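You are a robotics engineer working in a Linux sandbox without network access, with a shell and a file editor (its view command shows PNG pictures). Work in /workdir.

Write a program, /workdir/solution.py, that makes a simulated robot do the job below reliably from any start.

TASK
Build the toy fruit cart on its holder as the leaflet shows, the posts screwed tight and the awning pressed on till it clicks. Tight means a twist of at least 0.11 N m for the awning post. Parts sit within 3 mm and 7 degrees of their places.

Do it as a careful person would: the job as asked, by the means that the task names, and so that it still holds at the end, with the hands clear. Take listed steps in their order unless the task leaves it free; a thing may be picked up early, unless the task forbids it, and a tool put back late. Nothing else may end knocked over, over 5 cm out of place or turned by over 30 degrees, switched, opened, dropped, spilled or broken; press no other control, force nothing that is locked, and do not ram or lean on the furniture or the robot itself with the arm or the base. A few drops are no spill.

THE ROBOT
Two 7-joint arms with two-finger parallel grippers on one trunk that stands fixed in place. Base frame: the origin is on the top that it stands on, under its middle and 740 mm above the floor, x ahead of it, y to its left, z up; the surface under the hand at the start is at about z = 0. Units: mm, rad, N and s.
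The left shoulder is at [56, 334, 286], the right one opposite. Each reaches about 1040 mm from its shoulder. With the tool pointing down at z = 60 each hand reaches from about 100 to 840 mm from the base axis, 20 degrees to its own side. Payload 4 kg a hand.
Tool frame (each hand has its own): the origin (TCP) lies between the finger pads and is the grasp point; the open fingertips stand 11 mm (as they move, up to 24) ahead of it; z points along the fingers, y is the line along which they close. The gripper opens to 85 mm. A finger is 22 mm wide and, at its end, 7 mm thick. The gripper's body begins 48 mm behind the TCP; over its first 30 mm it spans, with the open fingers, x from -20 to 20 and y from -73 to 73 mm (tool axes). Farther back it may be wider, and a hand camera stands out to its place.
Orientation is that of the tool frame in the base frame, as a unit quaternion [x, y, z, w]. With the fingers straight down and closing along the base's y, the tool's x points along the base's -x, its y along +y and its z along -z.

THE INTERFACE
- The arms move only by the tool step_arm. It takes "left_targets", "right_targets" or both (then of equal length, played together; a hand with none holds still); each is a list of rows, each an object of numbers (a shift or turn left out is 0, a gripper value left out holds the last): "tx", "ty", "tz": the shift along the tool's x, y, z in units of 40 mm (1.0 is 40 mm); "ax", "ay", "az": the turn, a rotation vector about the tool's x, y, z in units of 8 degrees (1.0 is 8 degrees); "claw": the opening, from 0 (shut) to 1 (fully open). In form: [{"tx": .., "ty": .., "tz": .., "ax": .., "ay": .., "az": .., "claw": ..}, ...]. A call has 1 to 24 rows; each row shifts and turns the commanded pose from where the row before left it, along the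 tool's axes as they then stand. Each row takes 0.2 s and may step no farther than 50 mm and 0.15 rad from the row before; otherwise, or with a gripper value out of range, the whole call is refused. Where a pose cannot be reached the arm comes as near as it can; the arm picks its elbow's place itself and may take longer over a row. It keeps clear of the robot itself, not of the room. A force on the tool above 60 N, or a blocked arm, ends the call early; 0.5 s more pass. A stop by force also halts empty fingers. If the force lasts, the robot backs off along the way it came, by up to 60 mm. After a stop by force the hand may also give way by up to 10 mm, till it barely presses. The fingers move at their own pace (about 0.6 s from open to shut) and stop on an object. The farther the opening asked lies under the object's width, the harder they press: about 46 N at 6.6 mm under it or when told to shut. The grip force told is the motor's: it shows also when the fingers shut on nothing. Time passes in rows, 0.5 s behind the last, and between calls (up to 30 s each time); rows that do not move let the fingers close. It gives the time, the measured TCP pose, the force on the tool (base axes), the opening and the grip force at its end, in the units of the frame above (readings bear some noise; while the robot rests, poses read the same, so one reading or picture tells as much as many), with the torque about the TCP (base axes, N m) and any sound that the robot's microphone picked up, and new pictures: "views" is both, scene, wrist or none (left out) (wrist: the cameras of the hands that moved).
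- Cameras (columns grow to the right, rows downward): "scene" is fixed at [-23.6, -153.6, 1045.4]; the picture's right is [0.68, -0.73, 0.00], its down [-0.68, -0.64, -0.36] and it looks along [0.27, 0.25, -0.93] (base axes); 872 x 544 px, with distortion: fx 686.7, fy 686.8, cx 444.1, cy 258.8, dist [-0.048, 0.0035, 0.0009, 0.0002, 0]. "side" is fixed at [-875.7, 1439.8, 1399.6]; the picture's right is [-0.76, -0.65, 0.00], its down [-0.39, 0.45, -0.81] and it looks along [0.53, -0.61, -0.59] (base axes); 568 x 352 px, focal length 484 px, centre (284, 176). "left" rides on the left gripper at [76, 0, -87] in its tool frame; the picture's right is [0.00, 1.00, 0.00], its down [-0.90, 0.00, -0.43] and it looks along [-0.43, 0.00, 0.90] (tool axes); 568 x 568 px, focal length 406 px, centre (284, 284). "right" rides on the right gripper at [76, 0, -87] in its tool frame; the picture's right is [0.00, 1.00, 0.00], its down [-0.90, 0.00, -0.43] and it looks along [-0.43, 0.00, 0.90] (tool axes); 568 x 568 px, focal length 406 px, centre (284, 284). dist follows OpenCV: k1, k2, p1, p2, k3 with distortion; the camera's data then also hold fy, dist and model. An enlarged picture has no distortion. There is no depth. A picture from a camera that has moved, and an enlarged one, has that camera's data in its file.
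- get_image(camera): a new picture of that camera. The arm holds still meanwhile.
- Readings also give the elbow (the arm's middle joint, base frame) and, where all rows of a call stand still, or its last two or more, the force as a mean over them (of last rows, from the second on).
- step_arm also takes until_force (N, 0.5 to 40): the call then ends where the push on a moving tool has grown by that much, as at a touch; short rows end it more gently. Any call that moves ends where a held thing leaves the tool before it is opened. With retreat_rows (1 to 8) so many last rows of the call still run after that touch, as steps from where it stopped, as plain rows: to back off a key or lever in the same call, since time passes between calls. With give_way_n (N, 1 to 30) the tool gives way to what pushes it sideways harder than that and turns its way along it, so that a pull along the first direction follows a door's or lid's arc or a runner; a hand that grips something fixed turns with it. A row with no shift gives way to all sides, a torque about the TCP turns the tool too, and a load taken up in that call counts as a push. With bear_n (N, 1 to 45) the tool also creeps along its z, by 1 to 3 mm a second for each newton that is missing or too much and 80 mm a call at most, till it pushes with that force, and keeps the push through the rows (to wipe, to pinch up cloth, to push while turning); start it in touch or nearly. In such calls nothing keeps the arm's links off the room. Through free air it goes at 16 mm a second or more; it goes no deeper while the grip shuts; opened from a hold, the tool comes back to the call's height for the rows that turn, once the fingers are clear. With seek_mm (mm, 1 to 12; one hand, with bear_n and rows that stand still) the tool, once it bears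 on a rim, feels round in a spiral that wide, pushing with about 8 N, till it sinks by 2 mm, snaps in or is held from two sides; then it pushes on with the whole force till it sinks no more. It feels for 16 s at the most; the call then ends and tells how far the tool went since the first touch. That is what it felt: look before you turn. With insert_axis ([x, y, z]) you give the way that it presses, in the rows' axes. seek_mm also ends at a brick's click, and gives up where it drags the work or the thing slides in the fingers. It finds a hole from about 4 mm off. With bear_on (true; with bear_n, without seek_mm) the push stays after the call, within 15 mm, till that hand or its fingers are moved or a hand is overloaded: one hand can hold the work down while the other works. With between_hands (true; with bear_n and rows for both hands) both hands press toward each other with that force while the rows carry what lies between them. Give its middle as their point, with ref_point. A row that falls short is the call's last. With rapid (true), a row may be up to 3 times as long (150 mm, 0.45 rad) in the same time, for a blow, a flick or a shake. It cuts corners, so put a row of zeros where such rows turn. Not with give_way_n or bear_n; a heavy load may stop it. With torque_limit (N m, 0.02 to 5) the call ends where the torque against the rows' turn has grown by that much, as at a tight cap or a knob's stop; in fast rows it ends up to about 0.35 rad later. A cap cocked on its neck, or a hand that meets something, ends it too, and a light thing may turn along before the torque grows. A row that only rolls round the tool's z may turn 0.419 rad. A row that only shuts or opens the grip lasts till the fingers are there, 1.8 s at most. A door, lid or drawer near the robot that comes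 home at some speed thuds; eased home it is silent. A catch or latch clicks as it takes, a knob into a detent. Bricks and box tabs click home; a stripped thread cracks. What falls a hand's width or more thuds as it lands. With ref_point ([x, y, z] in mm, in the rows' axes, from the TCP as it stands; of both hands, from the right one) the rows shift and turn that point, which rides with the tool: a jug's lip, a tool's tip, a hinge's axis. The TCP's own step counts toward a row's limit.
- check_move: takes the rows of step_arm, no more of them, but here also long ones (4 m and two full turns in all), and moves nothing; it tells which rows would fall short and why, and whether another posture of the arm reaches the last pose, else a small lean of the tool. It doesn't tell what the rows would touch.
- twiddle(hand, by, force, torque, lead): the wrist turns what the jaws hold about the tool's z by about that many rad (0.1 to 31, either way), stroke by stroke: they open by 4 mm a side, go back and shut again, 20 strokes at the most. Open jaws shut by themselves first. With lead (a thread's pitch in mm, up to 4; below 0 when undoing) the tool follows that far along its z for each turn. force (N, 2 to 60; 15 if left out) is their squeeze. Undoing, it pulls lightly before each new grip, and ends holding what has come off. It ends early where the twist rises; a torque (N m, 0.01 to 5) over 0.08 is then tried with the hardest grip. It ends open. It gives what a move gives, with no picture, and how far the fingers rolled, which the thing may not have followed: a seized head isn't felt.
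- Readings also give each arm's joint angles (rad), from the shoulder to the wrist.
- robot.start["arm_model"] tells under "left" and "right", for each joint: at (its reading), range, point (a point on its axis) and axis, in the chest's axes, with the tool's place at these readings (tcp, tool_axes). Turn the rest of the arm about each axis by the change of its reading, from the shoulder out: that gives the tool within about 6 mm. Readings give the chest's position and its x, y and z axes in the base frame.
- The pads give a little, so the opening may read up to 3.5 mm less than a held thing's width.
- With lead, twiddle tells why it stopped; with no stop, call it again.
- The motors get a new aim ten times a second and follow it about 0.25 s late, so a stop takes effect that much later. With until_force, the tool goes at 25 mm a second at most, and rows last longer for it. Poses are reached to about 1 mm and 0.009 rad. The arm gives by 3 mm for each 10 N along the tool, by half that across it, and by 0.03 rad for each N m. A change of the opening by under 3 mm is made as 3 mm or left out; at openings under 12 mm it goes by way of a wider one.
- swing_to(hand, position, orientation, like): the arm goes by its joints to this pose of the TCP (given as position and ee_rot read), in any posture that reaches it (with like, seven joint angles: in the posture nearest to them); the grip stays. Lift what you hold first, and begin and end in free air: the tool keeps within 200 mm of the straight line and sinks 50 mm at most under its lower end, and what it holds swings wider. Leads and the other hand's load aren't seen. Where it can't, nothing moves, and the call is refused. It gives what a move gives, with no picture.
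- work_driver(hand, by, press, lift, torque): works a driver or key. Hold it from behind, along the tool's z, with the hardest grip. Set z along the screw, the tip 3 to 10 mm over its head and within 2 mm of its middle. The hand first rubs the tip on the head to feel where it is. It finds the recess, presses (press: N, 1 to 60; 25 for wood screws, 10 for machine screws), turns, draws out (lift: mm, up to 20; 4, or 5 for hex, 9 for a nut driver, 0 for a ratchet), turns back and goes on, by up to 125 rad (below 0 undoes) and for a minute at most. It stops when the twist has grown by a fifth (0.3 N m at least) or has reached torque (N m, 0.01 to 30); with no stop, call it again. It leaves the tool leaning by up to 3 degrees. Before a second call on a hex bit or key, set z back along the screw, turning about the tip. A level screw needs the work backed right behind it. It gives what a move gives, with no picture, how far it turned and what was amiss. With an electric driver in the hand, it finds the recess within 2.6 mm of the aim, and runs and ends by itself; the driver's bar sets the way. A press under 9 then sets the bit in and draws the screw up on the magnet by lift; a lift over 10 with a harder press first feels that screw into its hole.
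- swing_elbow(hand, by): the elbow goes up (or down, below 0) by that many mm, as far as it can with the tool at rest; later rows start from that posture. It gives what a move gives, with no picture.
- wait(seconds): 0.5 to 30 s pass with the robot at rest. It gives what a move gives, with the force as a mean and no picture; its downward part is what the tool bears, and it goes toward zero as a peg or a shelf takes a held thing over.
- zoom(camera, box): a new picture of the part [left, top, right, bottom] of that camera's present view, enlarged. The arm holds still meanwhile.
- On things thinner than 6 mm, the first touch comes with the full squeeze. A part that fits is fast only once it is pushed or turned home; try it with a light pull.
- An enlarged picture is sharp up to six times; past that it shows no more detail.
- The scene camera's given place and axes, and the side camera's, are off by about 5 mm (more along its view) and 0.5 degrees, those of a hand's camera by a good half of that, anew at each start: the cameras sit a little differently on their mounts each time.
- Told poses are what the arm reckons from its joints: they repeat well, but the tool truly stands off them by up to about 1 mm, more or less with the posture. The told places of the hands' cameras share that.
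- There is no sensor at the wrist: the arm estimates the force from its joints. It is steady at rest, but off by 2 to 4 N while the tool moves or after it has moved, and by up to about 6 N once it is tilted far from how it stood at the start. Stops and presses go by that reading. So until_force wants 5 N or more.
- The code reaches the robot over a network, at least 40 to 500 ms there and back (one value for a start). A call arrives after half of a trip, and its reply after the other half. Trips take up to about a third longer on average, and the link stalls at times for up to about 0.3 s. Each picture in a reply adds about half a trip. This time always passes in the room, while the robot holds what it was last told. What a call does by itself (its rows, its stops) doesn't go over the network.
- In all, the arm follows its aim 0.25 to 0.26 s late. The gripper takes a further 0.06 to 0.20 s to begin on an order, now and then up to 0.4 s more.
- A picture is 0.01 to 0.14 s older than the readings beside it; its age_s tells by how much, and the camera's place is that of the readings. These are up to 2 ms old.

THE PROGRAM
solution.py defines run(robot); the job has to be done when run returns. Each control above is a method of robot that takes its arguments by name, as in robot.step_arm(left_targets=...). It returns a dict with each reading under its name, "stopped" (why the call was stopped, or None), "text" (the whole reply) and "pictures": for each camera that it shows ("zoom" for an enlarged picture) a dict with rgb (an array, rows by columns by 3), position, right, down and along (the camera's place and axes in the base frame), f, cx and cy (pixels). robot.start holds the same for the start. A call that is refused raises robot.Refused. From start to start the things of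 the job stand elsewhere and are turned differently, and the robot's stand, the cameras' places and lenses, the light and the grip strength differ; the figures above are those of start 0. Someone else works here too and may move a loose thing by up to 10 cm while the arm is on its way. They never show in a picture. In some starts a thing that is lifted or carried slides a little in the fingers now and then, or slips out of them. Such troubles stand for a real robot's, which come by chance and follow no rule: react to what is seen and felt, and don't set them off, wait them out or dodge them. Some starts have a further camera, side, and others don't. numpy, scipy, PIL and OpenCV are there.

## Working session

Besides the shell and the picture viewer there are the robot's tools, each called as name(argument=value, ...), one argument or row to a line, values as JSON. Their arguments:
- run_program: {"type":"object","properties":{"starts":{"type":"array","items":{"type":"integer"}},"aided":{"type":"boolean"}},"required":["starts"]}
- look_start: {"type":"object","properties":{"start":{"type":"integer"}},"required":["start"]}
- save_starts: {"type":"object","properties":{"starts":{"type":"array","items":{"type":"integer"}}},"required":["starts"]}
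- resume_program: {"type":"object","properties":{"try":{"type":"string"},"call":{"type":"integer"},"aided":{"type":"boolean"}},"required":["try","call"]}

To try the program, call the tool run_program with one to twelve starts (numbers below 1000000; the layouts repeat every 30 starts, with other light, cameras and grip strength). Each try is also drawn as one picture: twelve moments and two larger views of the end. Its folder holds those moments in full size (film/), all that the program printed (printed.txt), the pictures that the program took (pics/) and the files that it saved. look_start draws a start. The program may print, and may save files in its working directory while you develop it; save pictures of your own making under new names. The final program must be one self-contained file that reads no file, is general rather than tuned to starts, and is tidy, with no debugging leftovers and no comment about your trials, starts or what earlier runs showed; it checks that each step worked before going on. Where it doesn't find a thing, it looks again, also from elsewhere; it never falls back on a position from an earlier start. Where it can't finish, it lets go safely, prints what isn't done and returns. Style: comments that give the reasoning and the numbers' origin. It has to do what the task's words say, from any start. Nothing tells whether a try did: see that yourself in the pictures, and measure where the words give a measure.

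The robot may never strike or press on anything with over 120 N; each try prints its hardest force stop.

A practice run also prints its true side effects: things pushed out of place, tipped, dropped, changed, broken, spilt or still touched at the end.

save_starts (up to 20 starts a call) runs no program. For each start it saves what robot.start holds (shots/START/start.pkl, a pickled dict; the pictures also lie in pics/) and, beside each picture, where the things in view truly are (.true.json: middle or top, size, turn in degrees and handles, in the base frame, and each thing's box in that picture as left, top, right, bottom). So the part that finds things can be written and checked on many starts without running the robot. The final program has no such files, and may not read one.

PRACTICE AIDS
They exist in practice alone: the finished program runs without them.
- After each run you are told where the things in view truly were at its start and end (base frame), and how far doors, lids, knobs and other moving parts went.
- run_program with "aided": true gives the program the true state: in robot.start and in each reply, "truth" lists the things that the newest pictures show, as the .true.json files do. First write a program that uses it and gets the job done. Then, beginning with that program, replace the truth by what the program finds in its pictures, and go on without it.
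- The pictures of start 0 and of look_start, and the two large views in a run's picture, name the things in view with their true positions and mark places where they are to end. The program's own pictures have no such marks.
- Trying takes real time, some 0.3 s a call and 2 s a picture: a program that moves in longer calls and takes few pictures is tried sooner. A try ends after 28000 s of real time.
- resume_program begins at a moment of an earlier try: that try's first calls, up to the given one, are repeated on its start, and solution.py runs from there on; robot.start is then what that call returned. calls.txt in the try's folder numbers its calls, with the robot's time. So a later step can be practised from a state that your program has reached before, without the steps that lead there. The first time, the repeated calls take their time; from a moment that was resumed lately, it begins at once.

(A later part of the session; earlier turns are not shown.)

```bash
            raise Trouble(f"a move was stopped: {reply['stopped']}")
        return reply

    def check_load(self, reply):
        arm, thing = self.arm, self.arm.held
        if thing and (arm.opening < arm.held_width - 3.5 or "left the tool" in (reply["stopped"] or "")):
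            arm.held, thing.lost = None, True
            raise Trouble(f"the {thing.name} slipped out of the fingers")

    def travel(self, goal, opening=None, look=False):
        arm = self.arm
        widest = arm.opening if opening is None else max(opening, arm.opening)
        reply = self.checked(arm.play(self.planner.route(arm, goal, widest), opening, look))
        if distance(arm.pose, goal)[0] > 8:
            raise Trouble("the arm fell short of its goal")
        return arm.view(reply) if look else None

    def viewpoint(self, spot, z, roll):
        """A pose in reach and clear of things from which the camera looks at about this spot, or None."""
        arm = self.arm
        for inward, lean in product((0, 0.15, 0.3, 0.45), (0, 15)):
            x, y = spot[:2] + inward * (self.ready_pose(arm)[:2, 3] - spot[:2])
            polar = arm.polar(over(x, y, z, 0))
            polar[5] = roll
            # The camera stands 76 mm out and looks 25 degrees inward.
            polar = arm.polar(arm.from_polar(polar) @ shift(0.4 * (z - spot[2]) - 40))
            polar[1], polar[4], polar[5] = np.clip(polar[1], 250, 620), lean * np.sign(400 - polar[1]), roll
            pose = arm.from_polar(polar)
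            if self.planner.room(arm, pose, 85, self.world.obstacles(arm), (0,)) > 11:
                return pose
        return None

    def look_round(self, spot, z, rolls=(60, 180, 300)):
        """Pictures of a spot from several sides."""
        poses = [self.viewpoint(spot, z, roll) for roll in rolls]
        return [self.travel(pose, 85, look=True) for pose in poses if pose is not None]

    def look_everywhere(self):
        """Yields pictures of one part of the table after another."""
        for arm in sorted(self.arms, key=lambda arm: arm is not self.arm):
            self.use(arm)
            for x, y in ((300, 60), (450, 150), (450, 400), (200, 450), (120, 150)):
                yield self.look_round(np.array([x, arm.side * y, 0.0]), 330, (100, 260))

    # -- finding things

    def survey(self):
        """Each hand looks ahead, outward, back and inward from above; the scene camera looks once both are parked."""
        views = []
        for arm in sorted(self.arms, key=lambda arm: abs(arm.pose[1, 3])):
            arm.rise(390 - arm.pose[2, 3], 35, opening=85)
            self.use(arm)
            for x, y, yaw in ((290, 200, 0), (330, 200, 90), (330, 170, 180), (380, 270, 270)):
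                views.append(self.travel(over(x, arm.side * y, 380, arm.side * yaw), look=True))
            self.park()
        picture = self.robot.get_image(camera="scene")["pictures"]["scene"]
        views.append(View(picture, camera_of(picture)))
        self.world.find_table(views)
        missing, more = self.world.take_stock(views), self.look_everywhere()
        while missing:
            views = next(more, None)
            if views is None:
                raise Trouble("not found: " + ", ".join(missing))
            missing = self.world.take_stock(views) if views else missing

    def calibrate(self):
        """Looks at the holder from three sides, for the camera's true seat and the holder's handle end."""
        arm, holder = self.arm, self.world.named("holder")[0]
        views = []
        for yaw, z in ((90, 250), (90, 140), (180, 170), (270, 140), (270, 250)):
            pose = over(*holder.pose[:2, 3], z, arm.side * yaw) @ shift(0.3 * (z - 100) - 10)
            views.append(self.travel(pose, 85, look=True))
        arm.correction, pose = calibrate(holder.shape, holder.pose, views, self.world.seen(holder))
        holder.pose = max(pose, pose @ turn(z=180), key=lambda pose: sum(lettering(view, pose) for view in views))
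        self.cart = holder.pose @ ON_HOLDER

    def sight(self, thing, view):
        """Measures a loose thing where it was last known. Tells whether it is there."""
        others, level = self.world.seen(thing), standing(thing.name)[2, 3]
        if tilt(thing.pose) < 5 and abs(thing.pose[2, 3] - level) < 4:
            pose = shift(*thing.pose[:2, 3], level) @ turn(z=heading(thing.pose))
            fit = measure(thing.shape, pose, [view], others, ON_TABLE, (18, 3, 1.5, 1))
        else:
            fit = measure(thing.shape, thing.pose, [view], others, JUST_SEEN, (3, 2, 1))
        if thing.name in NEAR_TWINS:
            twin = measure(thing.shape, fit.pose @ turn(z=NEAR_TWINS[thing.name]), [view], others, JUST_SEEN, (2, 1, 1))
            fit = max(fit, twin, key=lambda fit: fit.score)
        if fit.share > 0.5:
            thing.put(fit.pose)
        return fit.share > 0.5

    def find_near(self, thing, spot):
        """Looks for a thing all round a spot, whichever way up it lies. Tells whether it was found."""
        views = self.look_round(spot * (1, 1, 0), 230)
        others = self.world.seen(thing)
        fits = tumbled(thing.shape, views, others, spot) if len(views) > 1 else []
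        for pose in self.world.look_for(thing.name, views, without=[thing], near=spot) if views else ():
            fits += [measure(thing.shape, pose @ turn(z=yaw), views, others, (3, 3, 2, 3, 3, 5), (4, 2, 1))
                     for yaw in {0, NEAR_TWINS.get(thing.name, 0)}]
        fit = max(fits, key=lambda fit: fit.score, default=None)
        if fit and fit.share > 0.55:
            thing.put(fit.pose)
            thing.failures = []
        return not thing.lost

    def find_again(self, thing):
        """Looks for a thing that was dropped or moved: first near its last place, then all over the table."""
        if self.find_near(thing, thing.middle):
            return
        for views in self.look_everywhere():
            spot = lump_of(thing.shape, views, self.world.seen(thing))
            if spot is not None and self.find_near(thing, spot):
                return
        raise Trouble(f"the {thing.name} cannot be found")

    def see_load(self, view):
        """Measures how the part sits in the fingers. Tells whether that worked."""
        arm, thing = self.arm, self.arm.held
        fit = measure(thing.shape, thing.pose, [view], self.world.seen(thing), IN_HAND, (10, 2, 1, 1), arm.pose)
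        if fit.share > 0.4:
            arm.grip, thing.pose = inv(arm.pose) @ fit.pose, fit.pose
        return fit.share > 0.4

    def see_cart(self, views, guides):
        """Measures the cart by these of its parts; all that is on it moves along. Tells whether that worked."""
        members = [thing for thing in self.world.things if thing.name in guides and (thing.on_cart or thing.name == "holder")]
        fit = measure(guide_shape(guides), self.cart, views, self.world.seen(*members), ON_HOLDER_PINS, (8, 2, 1, 1))
        if fit.share > 0.45:
            for thing in self.world.things:
                if thing.on_cart:
                    thing.pose = fit.pose @ inv(self.cart) @ thing.pose
            self.cart = fit.pose
        return fit.share > 0.45

    def sits_right(self, thing, views):
        """Measures a fitted part. Tells whether it is in its place, with some margin on the task's 3 mm and 7 degrees."""
        goal = min((self.cart @ STEPS[thing.step].place @ turn(z=yaw) for yaw in SYMMETRY.get(thing.name, (0, 180))),
                   key=lambda goal: distance(goal, thing.pose)[1])
        fit = measure(thing.shape, goal, views, self.world.seen(thing), ON_CART, (4, 2, 1))
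        thing.put(fit.pose)
        mm, degrees = distance(goal, thing.pose)
        return fit.share > 0.4 and mm < 2.7 and degrees < 6.5

    # -- taking and putting down

    def take(self, thing, hold):
        """Looks, grasps and lifts. Returns False if the look calls for a new plan."""
        self.use(hold.arm)
        arm, planned = hold.arm, thing.pose
        thing.failures.append(hold)
        pose = lifted(hold.tool(planned), hold.look_height(thing, planned))
        if hold.grip.width < 6:     # a board shows nothing from straight above
            pose = max((pose @ shift(y=s * 35) for s in BOTH),
                       key=lambda pose: self.planner.room(arm, pose, hold.opening, self.world.obstacles(arm), (0,)))
        if not self.sight(thing, self.travel(pose, hold.opening, look=True)):
            thing.lost = True
            self.find_again(thing)
            return False
        if thing.name == "post":
            thing.pose = thing.pose @ turn(z=heading(inv(thing.pose) @ planned))
        mm, degrees = distance(planned, thing.pose)
        if mm > 15 or degrees > 12 or self.planner.room_to_take(thing, thing.pose, hold) < 1:
            thing.failures.pop()
            return False
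        tool, top = hold.tool(thing.pose), hold.look_height(thing, thing.pose)
        self.checked(arm.line(lifted(tool, top - 13)))
        arm.line(tool, 4, until_force=10)
        if arm.pose[2, 3] > tool[2, 3] + 2:
            arm.rise(top)
            raise Trouble(f"the fingers met something on their way to the {thing.name}")
        arm.open_to(0)
        if not -3 < arm.opening - hold.grip.width < 1.5:
            width = arm.opening
            arm.open_to(max(hold.opening, width + 6))
            arm.rise(top)
            raise Trouble(f"the fingers closed to {width:.1f} mm on the {thing.name}")
        # The pads have centred it between them and squared it up.
        arm.held, arm.held_width, arm.grip = thing, arm.opening, inv(arm.pose) @ thing.pose
        arm.grip[1, 3] = (inv(tool) @ thing.pose)[1, 3]
        self.checked(arm.rise(18, 4))
        return True

    def let_go(self, spare):
        """Opens the fingers, draws them up and returns a picture of what they left."""
        arm, thing = self.arm, self.arm.held
        arm.held, thing.failures = None, []
        arm.open_to(max(arm.held_width + spare, 13))
        arm.rise(8, 4)
        return arm.view(arm.rise(max(10, thing.top - arm.pose[2, 3] + 50), 15, look=True))

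    def free_spots(self, thing):
        """Upright poses of a thing on free table, near both to it and to the cart."""
        obstacles = self.world.seen(thing) + self.world.walls + [(CART_ZONE, self.cart)]
        spots = np.array(list(product(np.arange(120, 520, 30), np.arange(-420, 421, 30), [0])))
        for spot in sorted(spots, key=lambda spot: norm(spot - thing.middle) + 0.5 * norm(spot - self.cart[:3, 3])):
            for yaw in range(0, 360, 45):
                place = shift(*spot) @ turn(z=heading(self.cart) + yaw) @ resting(thing.shape)
                if self.world.on_table(spot, 100) and clearance([(thing.shape, place)], obstacles) > 25:
                    yield place

    def spot_for(self, thing, arm, grip, opening, step=None):
        """A free spot on which the thing can be set down as it sits in the tool, and from which it can be fitted."""
        obstacles = self.world.obstacles(arm, thing)
        for _, place in zip(range(300), self.free_spots(thing)):
            if self.planner.room(arm, place @ inv(grip), opening, obstacles, (0, 30, 70)) > 8:
                if step is None or self.direct_hold(thing, place, step, arm)[0] < 30:
                    return place
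        return None

    def direct_hold(self, thing, pose, step, busy):
        """The best hold that serves both to take the thing and to fit it, with its cost."""
        return self.planner.best_hold(thing, pose, busy,
                                      lambda hold, grip: self.planner.goal_for(thing, hold, grip, step, self.cart) is not None)

    def lower(self, goal, force=6):
        """Lowers the load till it bears on something. Returns how far it then is above its goal."""
        arm = self.arm
        self.check_load(arm.line(lifted(goal, -2.5) @ inv(arm.grip), 2, until_force=force))
        return arm.held.pose[2, 3] - goal[2, 3]

    def set_down(self, place):
        arm, thing = self.arm, self.arm.held
        self.see_load(self.travel(lifted(place, 20) @ inv(arm.grip), look=True))
        self.checked(arm.line(lifted(place, 6) @ inv(arm.grip)))
        if self.lower(place) > 2:
            self.lower(place, 9)
        thing.lost = not self.sight(thing, self.let_go(10))

    def move_aside(self, thing, step=None):
        """Moves a thing to a free spot: out of the cart's way, or to where it can be held for its step."""
        places = {}

        def suits(hold, grip):
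            places[hold] = self.spot_for(thing, hold.arm, grip, hold.opening, step)
            return places[hold] is not None

        _, hold = self.planner.best_hold(thing, thing.pose, self.arm, suits)
        if hold is None:
            thing.lost = True       # a second look may show it otherwise
            raise Trouble(f"there is no way to take the {thing.name}")
        if self.take(thing, hold):
            self.set_down(places[hold])

    # -- fitting

    def aim(self, step, hold):
        """Brings the part to just over its place, by a picture of both it and the cart. Returns its goal."""
        arm, thing = self.arm, self.arm.held
        spin = self.planner.goal_for(thing, hold, arm.grip, step, self.cart)
        if spin is None:
            raise Trouble(f"the {thing.name} cannot be fitted as it is held")
        above = lifted(self.cart @ step.place @ spin, step.entry + 20)
        obstacles = self.world.obstacles(arm)
        sides = [shift(*self.cart[:3, 1] * s * step.aside) @ lifted(above, rise) @ inv(arm.grip)
                 for rise in (0, 25, 50) for s in BOTH]
        sides.sort(key=lambda pose: (-arm.reaches(pose) * clearance(arm.parts(pose), obstacles, 10), distance(pose, arm.pose)[0]))
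        for beside in sides[:2]:
            view = self.travel(beside, look=True)
            if self.see_load(view) and self.see_cart([view], step.guides):
                break
        else:
            raise Trouble(f"the {thing.name} or its place does not show as it should")
        goal = self.cart @ step.place @ spin
        self.checked(arm.line(lifted(goal, step.entry + 20) @ inv(arm.grip), 12))
        self.see_load(arm.view(self.checked(arm.line(lifted(goal, step.entry + 7) @ inv(arm.grip), 6, look=True))))
        self.checked(arm.line(lifted(goal, step.entry + 3) @ inv(arm.grip), 3))
        return goal

    def wriggle(self, goal, height):
        """Circles while the load sinks onto a rim at this height above its goal, so that it slips over."""
        arm = self.arm
        self.checked(arm.line(lifted(goal, height + 1) @ inv(arm.grip), 3))
        spiral = [shift(*carry(turn(z=40 * k), (min(0.4 + k / 18, 1.6), 0, height - 1 - k / 14))) for k in range(36)]
        self.checked(arm.play([step @ goal @ inv(arm.grip) for step in spiral + [shift(z=height - 4)]]))

    def insert(self, step, goal):
        """Lowers the part into its place. Where it meets the rim, it is raised and tried a little to one side."""
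        arm, inside = self.arm, step.entry - 3 if step.name in UPRIGHT_ONLY else 2.5
        if step.name == "handle":
            # Its eye has 0.5 mm of play on the square boss, and a miss would tip the cart before it is felt.
            self.wriggle(goal, 16.5)
            return self.lower(goal) < inside or self.lower(goal, 9) < inside
        for along, across in PECKS:
            aim = shift(*self.cart[:3, :2] @ (along, across)) @ goal
            if along or across:
                self.checked(arm.line(lifted(aim, step.entry + 3) @ inv(arm.grip), 2))
            if self.lower(aim) < inside or self.lower(aim) < inside:
                return True
        return False

    def screw(self, goal):
        """Turns the post down its stud until the twist has twice risen well past the task's 0.11 N m."""
        arm, thing = self.arm, self.arm.held
        (x, y), yaw = thing.pose[:2, 3], heading(arm.pose @ DOWN)
        arm.held, stops = None, 0
        arm.open_to(arm.held_width + 8)
        for _ in range(9):
            arm.play(arm.arc(arm.aim, over(x, y, arm.pose[2, 3], yaw)))     # the strokes drift off the axis
            if stops == 2:
                break
            reply = arm.order(self.robot.twiddle, by=9, force=15, lead=1.25, torque=0.2)
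            tight = "torque asked for" in (reply["stopped"] or "")
            stops = 0 if not tight else stops + 1 if reply["fingers rolled"] < 1 else 1
        arm.held, arm.grip = thing, inv(arm.pose) @ goal
        return stops == 2

    def press(self, goal):
        arm = self.arm
        for force in (6, 8, 8, 8, 8, 8):
            arm.line(lifted(goal, -14) @ inv(arm.grip), 1.5, until_force=force)
            if arm.force[2] > 35:
                break
        arm.line(lifted(arm.pose, 0.3 * arm.force[2]))
        return True

    def fit(self, number):
        """Does one of the leaflet's steps, or something towards it."""
        step = STEPS[number]
        loose = [thing for thing in self.world.named(step.name) if not thing.on_cart]
        (_, hold), thing = min([(self.direct_hold(thing, thing.pose, step, self.arm), thing) for thing in loose],
                               key=lambda option: option[0][0])
        if hold is None:
            return self.move_aside(thing, step)
        if not self.take(thing, hold):
            return
        for _ in range(3):
            goal = self.aim(step, hold)
            if self.insert(step, goal):
                break
            self.checked(self.arm.line(lifted(goal, step.entry + 8) @ inv(self.arm.grip), 3))
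        else:
            raise Trouble(f"the {thing.name} does not go in")
        home = self.screw(goal) if step.name == "post" else self.press(goal) if step.name == "awning" else True
        view = self.let_go(RELEASE)
        thing.step = number
        if not (self.sits_right(thing, [view]) and home):
            raise Trouble(f"the {thing.name} may not be home")

    # -- the whole

    def in_the_way(self):
        """A loose part that lies where the cart is to stand, or None."""
        for thing in self.world.things:
            if thing.name in GRIPS and not thing.on_cart and clearance([(thing.shape, thing.pose)], [(CART_ZONE, self.cart)]) < 4:
                return thing
        return None

    def next_step(self):
        return min(set(range(len(STEPS))) - {thing.step for thing in self.world.things}, default=None)

    def inspect(self):
        """Looks at the cart from both sides. What is not in its place counts as loose again."""
        fitted = [thing for thing in self.world.things if thing.on_cart]
        if not fitted:
            return
        top, views = max(thing.top for thing in fitted), []
        for s in BOTH:
            pose = self.cart @ turn(z=90 * s) @ shift(-0.45 * top - 35, 0, top + 60) @ DOWN
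            if self.planner.room(self.arm, pose, 85, self.world.obstacles(self.arm), (0,)) > 11:
                views.append(self.travel(pose, 85, look=True))
        self.see_cart(views, tuple({thing.name for thing in fitted} & {"chassis", "deck"}))
        for thing in fitted:
            if not self.sits_right(thing, views):
                thing.step, thing.lost = None, True

    def recover(self):
        """Frees the hand, and finds out how things stand."""
        arm = self.arm
        if arm.held:
            place = self.spot_for(arm.held, arm, arm.grip, arm.opening + 10)
            if place is None:
                raise Trouble(f"there is no room to put the {arm.held.name} down")
            self.set_down(place)
        self.find_lost()
        self.inspect()

    def find_lost(self):
        for thing in self.world.things:
            if thing.lost:
                self.find_again(thing)

    def build(self):
        self.survey()
        for arm in reversed(self.arms):
            self.use(arm)
            self.calibrate()
        self.work()

    def work(self):
        troubles, unsure = 0, False
        for _ in range(80):
            try:
                if unsure:
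                    self.recover()
                    unsure = False
                self.find_lost()
                number, thing = self.next_step(), self.in_the_way()
                if number is None:
                    self.inspect()
                    if self.next_step() is None:
                        return
                elif thing and thing.name != STEPS[number].name or thing and number == 0:
                    self.move_aside(thing)
                else:
                    self.fit(number)
            except Trouble as trouble:
                print("Trouble:", trouble)
                troubles, unsure = troubles + 1, True
                if troubles > 6:
                    break
        raise Trouble("too much went wrong")


def run(robot):
    job = Job(robot)
    job.build()
    job.park()
E
python3 - <<'E'
p='/workdir/src/c_vision.py'; s=open(p).read()
a=s.index("def tumbled(")
s=s[:a]+'''def colour_rating(shape, views, others):
    """A function that rates points in space: 1 where all views show the shape's colours, -1 where none does.

    A view has no say where a known thing may hide the point, or may be what shows that colour."""
    paints = {solid.paint for solid in shape.solids} - {"steel"}
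    colours = np.max([colours_of(paint, True) for paint in paints], 0)
    alike = [(other, pose) for other, pose in others
             if any(colours @ colours_of(solid.paint) for solid in other.solids if solid.paint != "steel")]
    maps = []
    for view in views:
        shown = view.grid_shares @ colours * view.free(alike)
        maps.append(cv2.GaussianBlur(shown - (1 - shown) * view.free(others), (0, 0), 0.8))
    return lambda points: np.mean([view.sample(image, view.project(points) / 3) for view, image in zip(views, maps)], 0)


def lump_of(shape, rate, near):
    """The middle of the thickest lump of well rated space within 160 mm of `near`, or None."""
    line = np.arange(-160, 161, 4)
    cells = np.stack(np.meshgrid(near[0] + line, near[1] + line, np.arange(2, 190, 4)), -1).reshape(len(line), -1, 3)
    lump = cells[rate(cells) > 0.6]
    if len(lump) < 10:
        return None
    tree = cKDTree(lump)
    middle = lump[::5][tree.query_ball_point(lump[::5], 20, return_length=True).argmax()]
    for _ in range(3):
        middle = lump[tree.query_ball_point(middle, 1.2 * shape.radius)].mean(0)
    return middle


def tumbled(shape, views, others, near):
    """Fits for a thing that lies any way up, on anything.

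    Seen from several sides, its colours mark out a lump in space. Of all turns, those are kept
    with which the shape stays within that lump; the edges then decide between them."""
    rate, random = colour_rating(shape, views, others), np.random.default_rng(0)
    middle = lump_of(shape, rate, near)
    if middle is None:
        return []
    skin = random.permutation(0.94 * (shape.skin - shape.middle))[:120]

    def worth(turns, places):
        return rate((skin @ turns.swapaxes(-1, -2) + places[..., None, :]).reshape(-1, len(skin), 3)).mean(1)

    # Many guesses climb side by side, by ever smaller random steps, and the worse ones drop out.
    turns, places = Rotation.random(4000, random_state=0).as_matrix(), np.tile(middle, (4000, 1))
    for count, size in ((120, 1), (80, 0.8), (60, 0.6), (40, 0.45), (30, 0.3), (20, 0.2), (10, 0.15), (5, 0.1)):
        best = np.argsort(-worth(turns, places))[:count]
        nudges = Rotation.from_rotvec(random.normal(0, 0.2 * size, (count * 100, 3))).as_matrix()
        turns = nudges.reshape(count, 100, 3, 3) @ turns[best, None]
        places = places[best, None] + random.normal(0, size * (2 + shape.radius / 12), (count, 100, 3))
        best = np.arange(count), worth(turns, places).reshape(count, 100).argmax(1)
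        turns, places = turns[best], places[best]
    pose = shift(*places[0])
    pose[:3, :3] = turns[0]
    return [measure(shape, pose @ flip @ shift(*-shape.middle), views, others, (5, 5, 5, 8, 8, 8), (4, 4, 3, 2, 1))
            for flip in (turn(), turn(x=180), turn(y=180), turn(z=180), turn(z=90))]
'''
open(p,'w').write(s)
p='/workdir/src/g_job.py'; s=open(p).read()
s=s.replace('''        """Yields pictures of one part of the table after another."""''','''        """Yields one spot on the table after another, with pictures of it."""''')
s=s.replace('''                yield self.look_round(np.array([x, arm.side * y, 0.0]), 330, (100, 260))''','''                spot = np.array([x, arm.side * y, 0.0])
                views = self.look_round(spot, 330, (100, 260))
                if views:
                    yield spot, views''')
s=s.replace('''            views = next(more, None)
            if views is None:
                raise Trouble("not found: " + ", ".join(missing))
            missing = self.world.take_stock(views) if views else missing''','''            _, views = next(more, (None, None))
            if views is None:
                raise Trouble("not found: " + ", ".join(missing))
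            missing = self.world.take_stock(views)''')
s=s.replace('''        for views in self.look_everywhere():
            spot = lump_of(thing.shape, views, self.world.seen(thing))
''','''        for spot, views in self.look_everywhere():
            spot = lump_of(thing.shape, colour_rating(thing.shape, views, self.world.seen(thing)), spot)
''')
open(p,'w').write(s)
s=open('/workdir/zdev.py').read()
s=s.replace("step=[s is step for s in STEPS].index(True))","step=step)")
s=s.replace("""            for step in STEPS[d['step']:]: job.fit(step)""","""            job.work(); job.park()""")
s=s.replace("f'{x.arm.name} lean{x.lean} w{x.width} o{x.opening}' if isinstance(x,Hold) else ''","f'{x.arm.name} lean{x.lean} flip{x.flip} {x.grip[:3]} o{x.opening}' if isinstance(x,Hold) else x if isinstance(x,int) else ''")
s=s.replace("'find_again','calibrate'","'find_again','find_near','wriggle','calibrate'")
s=s.replace("('left_','right_','chest','clock','truth',","('left_','right_','chest','clock','truth','head pan',")
s=s.replace("if who!='look_for':","if who not in('look_for','calibrate') and not(who=='<listcomp>' and sys._getframe(2).f_code.co_name=='calibrate'):")
open('/workdir/zdev.py','w').write(s)
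E
cat > c2.py <<'E'
from dev import *
for s,run in latest().items():
    R=rec(run); rb=RB(); rb.start=R[0][2]; arms={h:Arm(rb,h) for h in('left','right')}; log=open(f'runs/{run}/log.txt').read()
    m=re.search(r'holder\[(\S+) (\S+) \S+ y(\S+)',log); pose=shift(float(m[1]),float(m[2]))@turn(z=float(m[3])); out=[]
    seen=False; V={'left':[],'right':[]}
    for name,k,r in R[1:]:
        for h,p in (r.get('pictures') or {}).items():
            if h=='scene': seen=True
            elif seen and len(V[h])<5: arms[h].read(r); V[h].append(arms[h].view(r))
    for h,v in V.items():
        if len(v)==5:
            c,p=calibrate(SHAPES['holder'],pose,v,[]); out.append((round(heading(p)),[round(sum(lettering(x,q) for x in v),1) for q in(p,p@turn(z=180))]))
    print(s,out)
E
python3 c2.py; python3 s2.py
```

```text
0 []
2 [(90, [np.float32(2.8), np.float32(23.9)]), (90, [np.float32(3.1), np.float32(28.2)])]
27 []
4 []
6 [(90, [np.float32(4.2), np.float32(26.0)]), (90, [np.float32(6.2), np.float32(29.1)])]
9 [(90, [np.float32(4.3), np.float32(26.6)]), (90, [np.float32(4.2), np.float32(27.3)])]
7 [(90, [np.float32(6.1), np.float32(25.6)]), (90, [np.float32(3.4), np.float32(20.1)])]
11 [(90, [np.float32(2.0), np.float32(22.3)]), (90, [np.float32(2.9), np.float32(25.5)])]
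0 [ -50. -510.] [740. 700.] absent ['carton'] missing []  leaflet e0/-0 orange e8/-0 green e10/0 10s
2 [ -50. -560.] [740. 650.] absent [] missing []  leaflet e5/0 carton@[653. 516.]92 10s
4 [ -60. -560.] [740. 660.] absent ['carton'] missing []  leaflet e1/0 9s
6 [ -60. -660.] [740. 560.] absent [] missing []  leaflet e1/-0 carton@[645. 423.]92 9s
7 [ -60. -560.] [730. 650.] absent ['carton'] missing []  leaflet e3/0 purple e5/4 green e9/0 10s
9 [ -70. -560.] [720. 650.] absent [] missing []  leaflet e3/-0 9s
11 [ -60. -550.] [720. 650.] absent [] missing []  leaflet e2/-0 carton@[638. 515.]91 9s
27 [-150. -460.] [640. 780.] absent [] missing []  leaflet e4/-0 carton@[556. 649.]93 wheel rest e21/0 9s
```

```bash
cd /workdir && wc -l src/*.py && cat build.py && cat zdev.py && cat src/a_base.py src/b_models.py
```

```text
  203 src/a_base.py
  136 src/b_models.py
  437 src/c_vision.py
  150 src/d_arm.py
  129 src/e_world.py
  199 src/f_plan.py
  470 src/g_job.py
 1724 total
import sys,glob
src='\n\n\n'.join(open(p).read().strip('\n') for p in sorted(glob.glob('/workdir/src/*.py')))+'\n'
if sys.argv[1:]!=['final']:
    src+='\n\n'+open('/workdir/zdev.py').read().replace('#EXPERIMENT','\n'.join(open(a).read() if a.endswith('.py') else a for a in sys.argv[1:]))
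open('/workdir/solution.py','w').write(src)
# ======== development harness
import pickle as _pk, time as _time, traceback as _tb, os as _os
np.set_printoptions(precision=2, suppress=True, linewidth=200)
_LOG=[]; _REC=[]
def log(*a):
    _LOG.append(' '.join(str(x) for x in a))
def _fmt(T): return f"[{T[0,3]:.1f} {T[1,3]:.1f} {T[2,3]:.1f} y{heading(T):.1f} t{angle_between(T[:3,2],(0,0,np.sign(T[2,2]) or 1)):.1f}]"
class _Robot:
    def __init__(s,robot,replay=None):
        s.r=robot; s.replay=list(replay[1:]) if replay else []; s.start=replay[0][2] if replay else robot.start; s.Refused=robot.Refused
        _REC.append(('start',{},s.start)); s.t=_time.process_time()
    def __getattr__(s,name):
        def call(**k):
            cpu=_time.process_time()-s.t
            if s.replay:
                n,_,r=s.replay.pop(0)
                if n!=name: raise RuntimeError(f'replay mismatch at {len(_REC)}: {n} vs {name}')
            else: r=getattr(s.r,name)(**k)
            _REC.append((name,k,r))
            h='left' if 'left_targets' in k else 'right' if 'right_targets' in k else k.get('hand') or k.get('camera')
            o={a:b for a,b in k.items() if not a.endswith('targets') and a not in('hand','position','orientation','like') and b!='none'}
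            txt=f"#{len(_REC)-1} {name} {h} n{len(k.get(str(h)+'_targets',[]))} {o or ''}"
            if f'{h}_position' in r:
                T=shift(*r[h+'_position']); T[:3,:3]=Rotation.from_quat(r[h+'_ee_rot']).as_matrix()
                extra=[l for l in r['text'].split('\n') if l.strip() and not l.startswith(('left_','right_','chest','clock','truth','head pan','left joints','right joints'))]
                txt+=f" t={r['clock']:.0f} {_fmt(T@inv(DOWN))} w{r[h+'_gripper_width']} F{np.array(r[h+'_contact_force'])} M{np.array(r[h+'_ft_torque'])} {(r['stopped'] or '').split(';')[0].replace('the force on the tool changed by as much as was asked','TOUCH')} {' | '.join(e for e in extra if not r['stopped'] or r['stopped'][:40] not in e)[:400]}"
            log(txt+(f' cpu{cpu:.0f}' if cpu>1.5 else ''))
            s.t=_time.process_time()
            return r
        return call
_measure=measure; _FITS=[]
def measure(shape,pose,views,others,sigma,reaches,axes=None):
    f=_measure(shape,pose,views,others,sigma,reaches,axes)
    import sys
    who=sys._getframe(1).f_code.co_name
    if who not in('look_for','calibrate') and not(who=='<listcomp>' and sys._getframe(2).f_code.co_name=='calibrate'):
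        n=[k for k,v in SHAPES.items() if v is shape]; A=shift(*carry(pose,shape.middle)) if axes is None else axes
        log(f"   {who} {n[0] if n else 'guide'} {_fmt(f.pose)} d{untwist(inv(A)@f.pose@inv(pose)@A)} share {f.share:.2f} score {f.score:.2f} fit{len(_FITS)}")
        _FITS.append((shape,f.pose,views,others))
    return f
def _wrap(cls,name):
    f=getattr(cls,name)
    def g(self,*a,**k):
        d=[x.name+(_fmt(x.pose) if isinstance(x,Thing) else '') if hasattr(x,'name') else f'{x.arm.name} lean{x.lean} flip{x.flip} {x.grip[:3]} o{x.opening}' if isinstance(x,Hold) else x if isinstance(x,int) else '' for x in a]
        log(f"== {name}",*d)
        try: return f(self,*a,**k)
        except Trouble as e:
            if not getattr(e,'told',0): log('!! TROUBLE',e); e.told=1
            raise
    setattr(cls,name,g)
_stock=World.take_stock
def _take_stock(self,views):
    m=_stock(self,views); log('stock',self.low,self.high,' '.join(t.name+_fmt(t.pose) for t in self.things),'missing',m); return m
World.take_stock=_take_stock
_run=run; _print=print
def print(*a): log('PRINT',*a); (not QUIET) and _print(*a)
QUIET=True; REPLAY=None; SAVE=True; SNAP=None; _SNAPS={}
def _snap(job):
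    w=job.world
    return dict(things=[(t.name,t.pose.copy(),{k:v for k,v in t.__dict__.items() if k not in('name','pose','shape')}) for t in w.things],low=w.low,high=w.high,cart=job.cart.copy(),arm=job.arm and job.arm.name,corr=[a.correction for a in job.arms],aims=[a.aim for a in job.arms])
def _restore(job,d):
    w=job.world
    for n,p,e in d['things']: t=Thing(n,p); t.__dict__.update(e); w.things.append(t)
    w.fence(d['low'],d['high']); job.cart=d['cart']
    for a,c in zip(job.arms,d['corr']):
        a.correction=c
        if a.name==d['arm']: job.arm=a
_fit=Job.fit
def _fit2(self,step,*a):
    _SNAPS[len(_REC)-1+(SNAP[1] if SNAP else 0)]=dict(_snap(self),step=step); return _fit(self,step,*a)
Job.fit=_fit2
#EXPERIMENT
for _n in ('take','move_aside','set_down','aim','insert','screw','press','fit','find_again','find_near','wriggle','calibrate','recover','inspect'):
    if hasattr(Job,_n): _wrap(Job,_n)
def run(robot):
    replay=None
    if REPLAY: replay=_pk.load(open(f'/workdir/runs/{REPLAY[0]}/rec.pkl','rb'))[:REPLAY[1]+1]
    try:
        if SNAP:
            d=_pk.load(open(f'/workdir/runs/{SNAP[0]}/snaps.pkl','rb'))[SNAP[1]]
            if 'arm_model' not in robot.start: robot.start['arm_model']=_pk.load(open(f'/workdir/runs/{SNAP[0]}/rec.pkl','rb'))[0][2]['arm_model']
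            job=Job(_Robot(robot,replay)); _restore(job,d)
            job.work(); job.park()
        else: _run(_Robot(robot,replay))
    except Exception as e:
        log(repr(e) if isinstance(e,Trouble) else _tb.format_exc()); _print('EXC',repr(e))
    finally:
        if SAVE:
            open('log.txt','w').write('\n'.join(_LOG)+'\n'); _pk.dump(_REC,open('rec.pkl','wb')); _pk.dump(_SNAPS,open('snaps.pkl','wb'))
import math
from functools import cached_property, lru_cache
from itertools import product
from typing import NamedTuple

import cv2
import numpy as np
from numpy.linalg import inv, norm
from scipy.spatial import ConvexHull, cKDTree
from scipy.spatial.transform import Rotation


# ---------------------------------------------------------------- poses
# A pose is a 4 x 4 matrix. Lengths are in mm, angles in degrees unless a name says otherwise.

def shift(x=0.0, y=0.0, z=0.0):
    pose = np.eye(4)
    pose[:3, 3] = x, y, z
    return pose


def turn(x=0.0, y=0.0, z=0.0):
    """The rotation with this rotation vector."""
    pose = np.eye(4)
    pose[:3, :3] = cv2.Rodrigues(np.radians([x, y, z]))[0]
    return pose


def twist(six):
    return shift(*six[:3]) @ turn(*six[3:])


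def untwist(pose):
    return np.r_[pose[:3, 3], Rotation.from_matrix(pose[:3, :3]).as_rotvec(degrees=True)]


def lifted(pose, by):
    return shift(z=by) @ pose


def distance(a, b):
    """How far apart two poses are, in mm and in degrees."""
    return norm(a[:3, 3] - b[:3, 3]), norm(untwist(inv(a) @ b)[3:])


def carry(pose, points):
    return np.asarray(points, float) @ pose[:3, :3].T + pose[:3, 3]


def unit(vectors):
    return vectors / np.maximum(norm(vectors, axis=-1, keepdims=True), 1e-9)


def heading(pose):
    return math.degrees(math.atan2(pose[1, 0], pose[0, 0]))


def angle_between(a, b):
    return math.degrees(math.acos(np.clip(np.dot(unit(np.asarray(a)), unit(np.asarray(b))), -1, 1)))


def tilt(pose):
    return angle_between(pose[:3, 2], (0, 0, 1))


DOWN = turn(y=180)      # the tool's fingers straight down, closing along the base's y


# ---------------------------------------------------------------- solids

class Solid:
    """A convex solid of one paint, less some convex holes."""

    def __init__(self, points, paint=None, holes=()):
        self.hull = ConvexHull(points)
        self.corners = self.hull.points[self.hull.vertices]
        self.planes = np.unique(self.hull.equations.round(5), axis=0)
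        self.middle = (self.corners.min(0) + self.corners.max(0)) / 2
        self.radius = norm(self.corners - self.middle, axis=1).max()
        self.paint = paint
        self.holes = [Solid(hole) for hole in holes]

    def edges(self, spacing):
        """Points along the edges, each as a row: place, direction, and the normals of its two faces."""
        hull, rows = self.hull, []
        normals = hull.equations[:, :3]
        for face, (corners, neighbours) in enumerate(zip(hull.simplices, hull.neighbors)):
            for k, other in enumerate(neighbours):
                if other > face and normals[face] @ normals[other] < 0.9999:
                    a, b = hull.points[np.delete(corners, k)]
                    count = max(1, round(norm(b - a) / spacing))
                    rest = np.r_[unit(b - a), normals[face], normals[other]]
                    rows += [np.r_[a + (b - a) * (i + 0.5) / count, rest] for i in range(count)]
        return rows + [row for hole in self.holes for row in hole.edges(spacing)]

    def span(self, eye, rays, swell=0.0):
        """How far along each ray it enters and leaves the solid, and the faces there."""
        normals = self.planes[:, :3]
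        slope = rays @ normals.T
        slope[np.abs(slope) < 1e-9] = 1e-9
        far = (swell - normals @ eye - self.planes[:, 3]) / slope
        entering, leaving = np.where(slope < 0, far, -np.inf), np.where(slope > 0, far, np.inf)
        return entering.max(1), leaving.min(1), normals[entering.argmax(1)], normals[leaving.argmin(1)]

    def gap(self, points):
        """A lower bound of each point's distance from the solid; below 0 inside."""
        return (points @ self.planes[:, :3].T + self.planes[:, 3]).max(1)


class Shape:
    """A rigid thing made of solids."""

    def __init__(self, *solids, spacing=6):
        self.solids, self.spacing = solids, spacing
        self.corners = np.vstack([solid.corners for solid in solids])
        self.middle = (self.corners.min(0) + self.corners.max(0)) / 2
        self.radius = norm(self.corners - self.middle, axis=1).max()

    @cached_property
    def edges(self):
        return np.array([row for solid in self.solids for row in solid.edges(self.spacing)])

    @cached_property
    def skin(self):
        """Corners and edge points, thinned out, for telling distances."""
        points = np.vstack([self.corners, self.edges[:, :3]])
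        return points[np.unique((points / max(3, self.spacing)).round(), axis=0, return_index=True)[1]]

    def cast(self, eye, rays, swell=0.0):
        """What unit rays from the eye meet first: distance (inf for nothing), normal and paint."""
        far = np.full(len(rays), np.inf)
        normal, paint = np.zeros((len(rays), 3)), np.full(len(rays), "", "U8")
        for solid in self.solids:
            to = solid.middle - eye
            near = np.flatnonzero(to @ to - (rays @ to) ** 2 < (solid.radius + 2 * swell + 0.1) ** 2)
            if not len(near):
                continue
            enter, leave, face, _ = solid.span(eye, rays[near], swell)
            for hole in solid.holes:
                start, end, _, wall = hole.span(eye, rays[near], 0.02 + swell)
                inside = (start <= enter) & (enter < end)
                enter, face = np.where(inside, end, enter), np.where(inside[:, None], -wall, face)
            first = (enter < leave) & (enter > 0) & (enter < far[near])
            hit = near[first]
            far[hit], normal[hit], paint[hit] = enter[first], face[first], solid.paint or ""
        return far, normal, paint

    def gap(self, points, within=40.0):
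        """The least distance of any of the points from the shape, up to `within`."""
        least = within
        points = points[norm(points - self.middle, axis=1) < self.radius + within]
        for solid in self.solids:
            near = points[norm(points - solid.middle, axis=1) < solid.radius + least]
            if len(near):
                least = min(least, solid.gap(near).min())
        return least


def joined(members):
    """One shape made of some (shape, pose)."""
    return Shape(*[Solid(carry(pose, solid.corners), solid.paint, [carry(pose, hole.corners) for hole in solid.holes])
                   for shape, pose in members for solid in shape.solids], spacing=members[0][0].spacing)


def clearance(these, those, within=30.0):
    """The least distance between two lists of (shape, pose), up to `within`; below 0 where they overlap."""
    for a, pose_a in these:
        for b, pose_b in those:
            if norm(carry(pose_a, a.middle) - carry(pose_b, b.middle)) < a.radius + b.radius + within:
                within = a.gap(carry(inv(pose_a) @ pose_b, b.skin), within)
                within = b.gap(carry(inv(pose_b) @ pose_a, a.skin), within)
                if within < -5:
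                    return within
    return within


def block(x, y, z, corner=0.0):
    """Corner points of a box with rounded upright edges. A single number stands for -it to +it."""
    (x0, x1), (y0, y1), z = [sorted(v) if np.ndim(v) else (-v, v) for v in (x, y, z)]
    arc = np.radians(np.linspace(0, 90, 5 if corner else 1))
    return np.array([(cx - sx * corner * (1 - math.cos(a)), cy - sy * corner * (1 - math.sin(a)), h)
                     for cx, sx in ((x0, -1), (x1, 1)) for cy, sy in ((y0, -1), (y1, 1))
                     for a in arc for h in z])


def turned(profile, at=(0, 0, 0), sides=24):
    """Corner points of an upright body of revolution with this profile of (radius, height)."""
    around = np.linspace(0, 2 * np.pi, sides, endpoint=False)
    return np.array([(r * math.cos(a), r * math.sin(a), h) for r, h in profile for a in around]) + at


def rod(radius, z0, z1, x=0.0, chamfer=0.0):
    profile = [(radius, z0), (radius, z1 - chamfer), (radius - chamfer, z1)]
    return turned(profile, (x, 0, 0))


def ball(radius, at):
    return turned([(radius * math.cos(a), radius * math.sin(a)) for a in np.radians(np.arange(-80, 81, 20))], at, 18)


def extruded(outline, axis, ends):
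    """Corner points of a prism along this axis (0 or 1) with an outline of (other axis, height)."""
    return np.array([(end, a, h) if axis == 0 else (a, end, h) for a, h in outline for end in ends], float)
# ---------------------------------------------------------------- the kit
# Sizes were fitted to close-up pictures of the parts; as the edges are bevelled, heights come out
# up to a millimetre short. Each part's frame has x along the cart (the handle end is at -x) and
# z up from its underside; a wheel set's is in the middle of its axle.

BOTH = (-1, 1)


def holder_shape():
    return Shape(Solid(block(99.6, 21.6, (0, 4)), "grey"), Solid(block(119.6, 10.6, (0, 4)), "grey"),
                 *[Solid(block((s * 11.2, s * 36.8), 19.8, (4, 15.6)), "grey") for s in BOTH],
                 Solid(rod(3.1, 15.6, 25, -24), "steel"), Solid(rod(2.1, 15.6, 25, 24), "steel"),
                 *[Solid(rod(4.1, 4, 6.6, s * 111.1, 1), "steel") for s in BOTH], spacing=2.5)


def chassis_shape():
    def wall(ends):
        notches = [extruded([(x - wide, 20.5), (x + wide, 20.5), (x + 4.1, low), (x - 4.1, low)], 1, ends)
                   for x in (-50, 50) for wide, low in ((5.9, 17.4), (4.1, 10.5))]
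        return Solid(block(84.9, ends, (4.3, 20.5)), "blue", notches)

    return Shape(Solid(block(93.1, 29, (0, 4.3), 4.1), "blue", [rod(4.6, 0, 4.3, -24), rod(3.6, 0, 4.3, 24)]),
                 wall((25.3, 28.8)), wall((-25.3, -28.8)),
                 Solid(rod(8, 4.3, 20.8, 80), "blue"), Solid(block((-84.5, -75.5), 4.5, (4.3, 20.8)), "blue"),
                 *[Solid(rod(3.9, 20.8, 40.6, s * 80, 1), "steel") for s in BOTH], spacing=2.5)


def wheel_shape():
    def across(profile, paint, sides=24):
        return Solid(carry(turn(x=90), turned(profile, sides=sides)), paint)

    tyre = [(22.9, 31), (24.9, 33), (24.9, 39.1), (22.9, 41.1)]
    return Shape(across([(6.2, -19.3), (6.2, 19.3)], "red"), across([(2.9, -31), (2.9, 31)], "steel"),
                 *[across([(r, s * h) for r, h in tyre], "red", 36) for s in BOTH],
                 *[across([(20.2, s * 41.1), (20.2, s * 41.3)], "spokes", 36) for s in BOTH], spacing=2)


def handle_shape():
    return Shape(Solid(block(10.9, 10.9, (0, 14.8), 4), "yellow", [block(4.9, 4.9, (0, 14.8))]),
                 Solid(block((-51.1, -10.9), 5.45, (0, 11.3)), "yellow"),
                 Solid(block((-77, -51.1), 22, (0, 11.3), 8), "yellow", [block((-70, -58), 15, (0, 11.3))]),
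                 spacing=1.5)


def deck_shape():
    pockets = [block((x - 20.8, x + 20.8), 22.8, (4.2, 9)) for x in (-44, 0, 44)]
    return Shape(Solid(block(92.9, 29, (0, 4.2), 4), "white", [rod(4.6, 0, 4.2, s * 80) for s in BOTH]),
                 Solid(block(67.9, 26, (4.2, 9)), "white", pockets), spacing=2.5)


def post_shape():
    return Shape(Solid(rod(10.8, 0, 16.6), "yellow"), Solid(rod(8, 16.6, 98.8), "yellow"),
                 Solid(rod(3.8, 98.8, 108.8, 0, 0.7), "yellow"), spacing=2)


def punnet_shape(fruit):
    return Shape(Solid(block(19.9, 22, (0, 7), 1), "crate"), Solid(block(20.4, 22.4, (7, 18), 1), "crate"),
                 *[Solid(ball(8.6, (a * 9.25, b * 10, 21.5)), fruit) for a in BOTH for b in BOTH], spacing=1.5)


def awning_shape():
    solids = [Solid(block(92.9, 11.9, (14.3, 20.8)), "red", [rod(4.5, 14.3, 20.8, s * 79.9) for s in BOTH]),
              Solid(block(34.9, 9.9, (20.8, 34.4), 3), "red", [block(15.5, 2.9, (20.8, 34.4))])]
    cuts = np.linspace(-92.9, 92.9, 10)
    for s in BOTH:
        slope = [(s * 11.9, 20.8), (s * 45, 6.8), (s * 45, 3.8), (s * 11.9, 17.8)]
        for k in range(9):
            paint = "white" if k % 2 else "red"
            solids += [Solid(extruded(slope, 0, cuts[k:k + 2]), paint),
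                       Solid(block(cuts[k:k + 2], (s * 42.5, s * 45), (0, 5.8)), paint)]
    return Shape(*solids, spacing=2.5)


def sign_shape():
    return Shape(Solid(carry(turn(x=90), block(28.8, (13.9, 41.1), 2.5, 5.2)), "cream"),
                 Solid(block(15, 2.5, (0, 13.9)), "cream"), spacing=1.5)


def wheel_rest_shape():
    cheeks = [Solid(block((x - 5.3, x + 5.3), 11, (4, 30)), "tan") for x in (-48, -22.5, 22.5, 48)]
    beds = [Solid(block((x - 7.5, x + 7.5), 11, (4, 19.5)), "tan") for x in (-35.2, 35.2)]
    return Shape(Solid(block(65, 27, (0, 4), 3), "tan"), *cheeks, *beds, spacing=3)


def sign_rest_shape():
    return Shape(Solid(block(30, 22, (0, 14), 3), "tan", [block(16, 3.2, (4, 14))]), spacing=2)


def leaflet_shape():
    """The printed board, and behind it the room that its prop takes up."""
    return Shape(Solid(extruded([(-96, 0), (-94, 0), (38, 264), (36, 265)], 0, (-210, 210)), "print"),
                 Solid(extruded([(-92, 0), (97, 0), (38, 260)], 0, (-209, 209))), spacing=8)


def carton_shape():
    return Shape(Solid(block(120, 65, (0, 110)), "card"), spacing=8)


SHAPES = {"holder": holder_shape(), "chassis": chassis_shape(), "wheels": wheel_shape(), "handle": handle_shape(),
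          "deck": deck_shape(), "post": post_shape(), "awning": awning_shape(), "sign": sign_shape(),
          "purple": punnet_shape("purple"), "orange": punnet_shape("orange"), "green": punnet_shape("green"),
          "wheel rest": wheel_rest_shape(), "sign rest": sign_rest_shape(),
          "leaflet": leaflet_shape(), "carton": carton_shape()}


# ---------------------------------------------------------------- the gripper

def tip_reach(opening):
    """How far the fingertips stand ahead of the TCP: they swing on links 57 mm long."""
    return math.sqrt(57 ** 2 - (opening / 2 - 6.5) ** 2) - 33


@lru_cache(maxsize=None)
def finger_shape(opening):
    """Both fingers in the tool frame: pad, the bone behind it, and the linkage."""
    tip, half, solids = tip_reach(opening), opening / 2, []
    for s in BOTH:
        linkage = np.r_[block(16, (s * (half + 1), s * (half + 33)), (tip - 48, tip - 37)),
                        block(20, (s * 6, s * 72), (-88, -62))]
        solids += [Solid(block(11, (s * half, s * (half + 7)), (tip - 38, tip))),
                   Solid(block(8, (s * (half + 7), s * (half + 14)), (tip - 40, tip - 6))), Solid(linkage)]
    return Shape(*solids, spacing=3)


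# Palm, wrist, the box on its back, the camera with its bracket, and the wrist's own camera housing.
HAND_BODY = Shape(Solid(np.r_[block(20, 24, (-48, -50)), block(20, 42, (-75, -98))]), Solid(rod(39, -330, -98)),
                  Solid(block((-57, -30), 17, (-122, -83))), Solid(block((63, 101), 15, (-118, -83))),
                  Solid(block((35, 70), 8, (-126, -103))), Solid(block((30, 83), 46, (-175, -133))), spacing=10)

# The robot's mast: its foot, the bracket on it, and the pole that leans back.
MAST = Shape(Solid(rod(50, 0, 75)), Solid(block((-115, 62), 28, (75, 112))),
             Solid(np.r_[turned([(22, 110)], (-3, 0, 0)), turned([(22, 760)], (-155, 0, 0))]), spacing=10)

# An arm's base with its shoulder; and the upper arm, which stands upright while that arm is parked.
COLUMN = Shape(Solid(rod(48, 0, 190)), Solid(turned([(48, 190), (72, 240), (72, 335), (58, 400)])), spacing=10)
PARKED_ARM = Shape(Solid(rod(70, 380, 760)), spacing=15)
```

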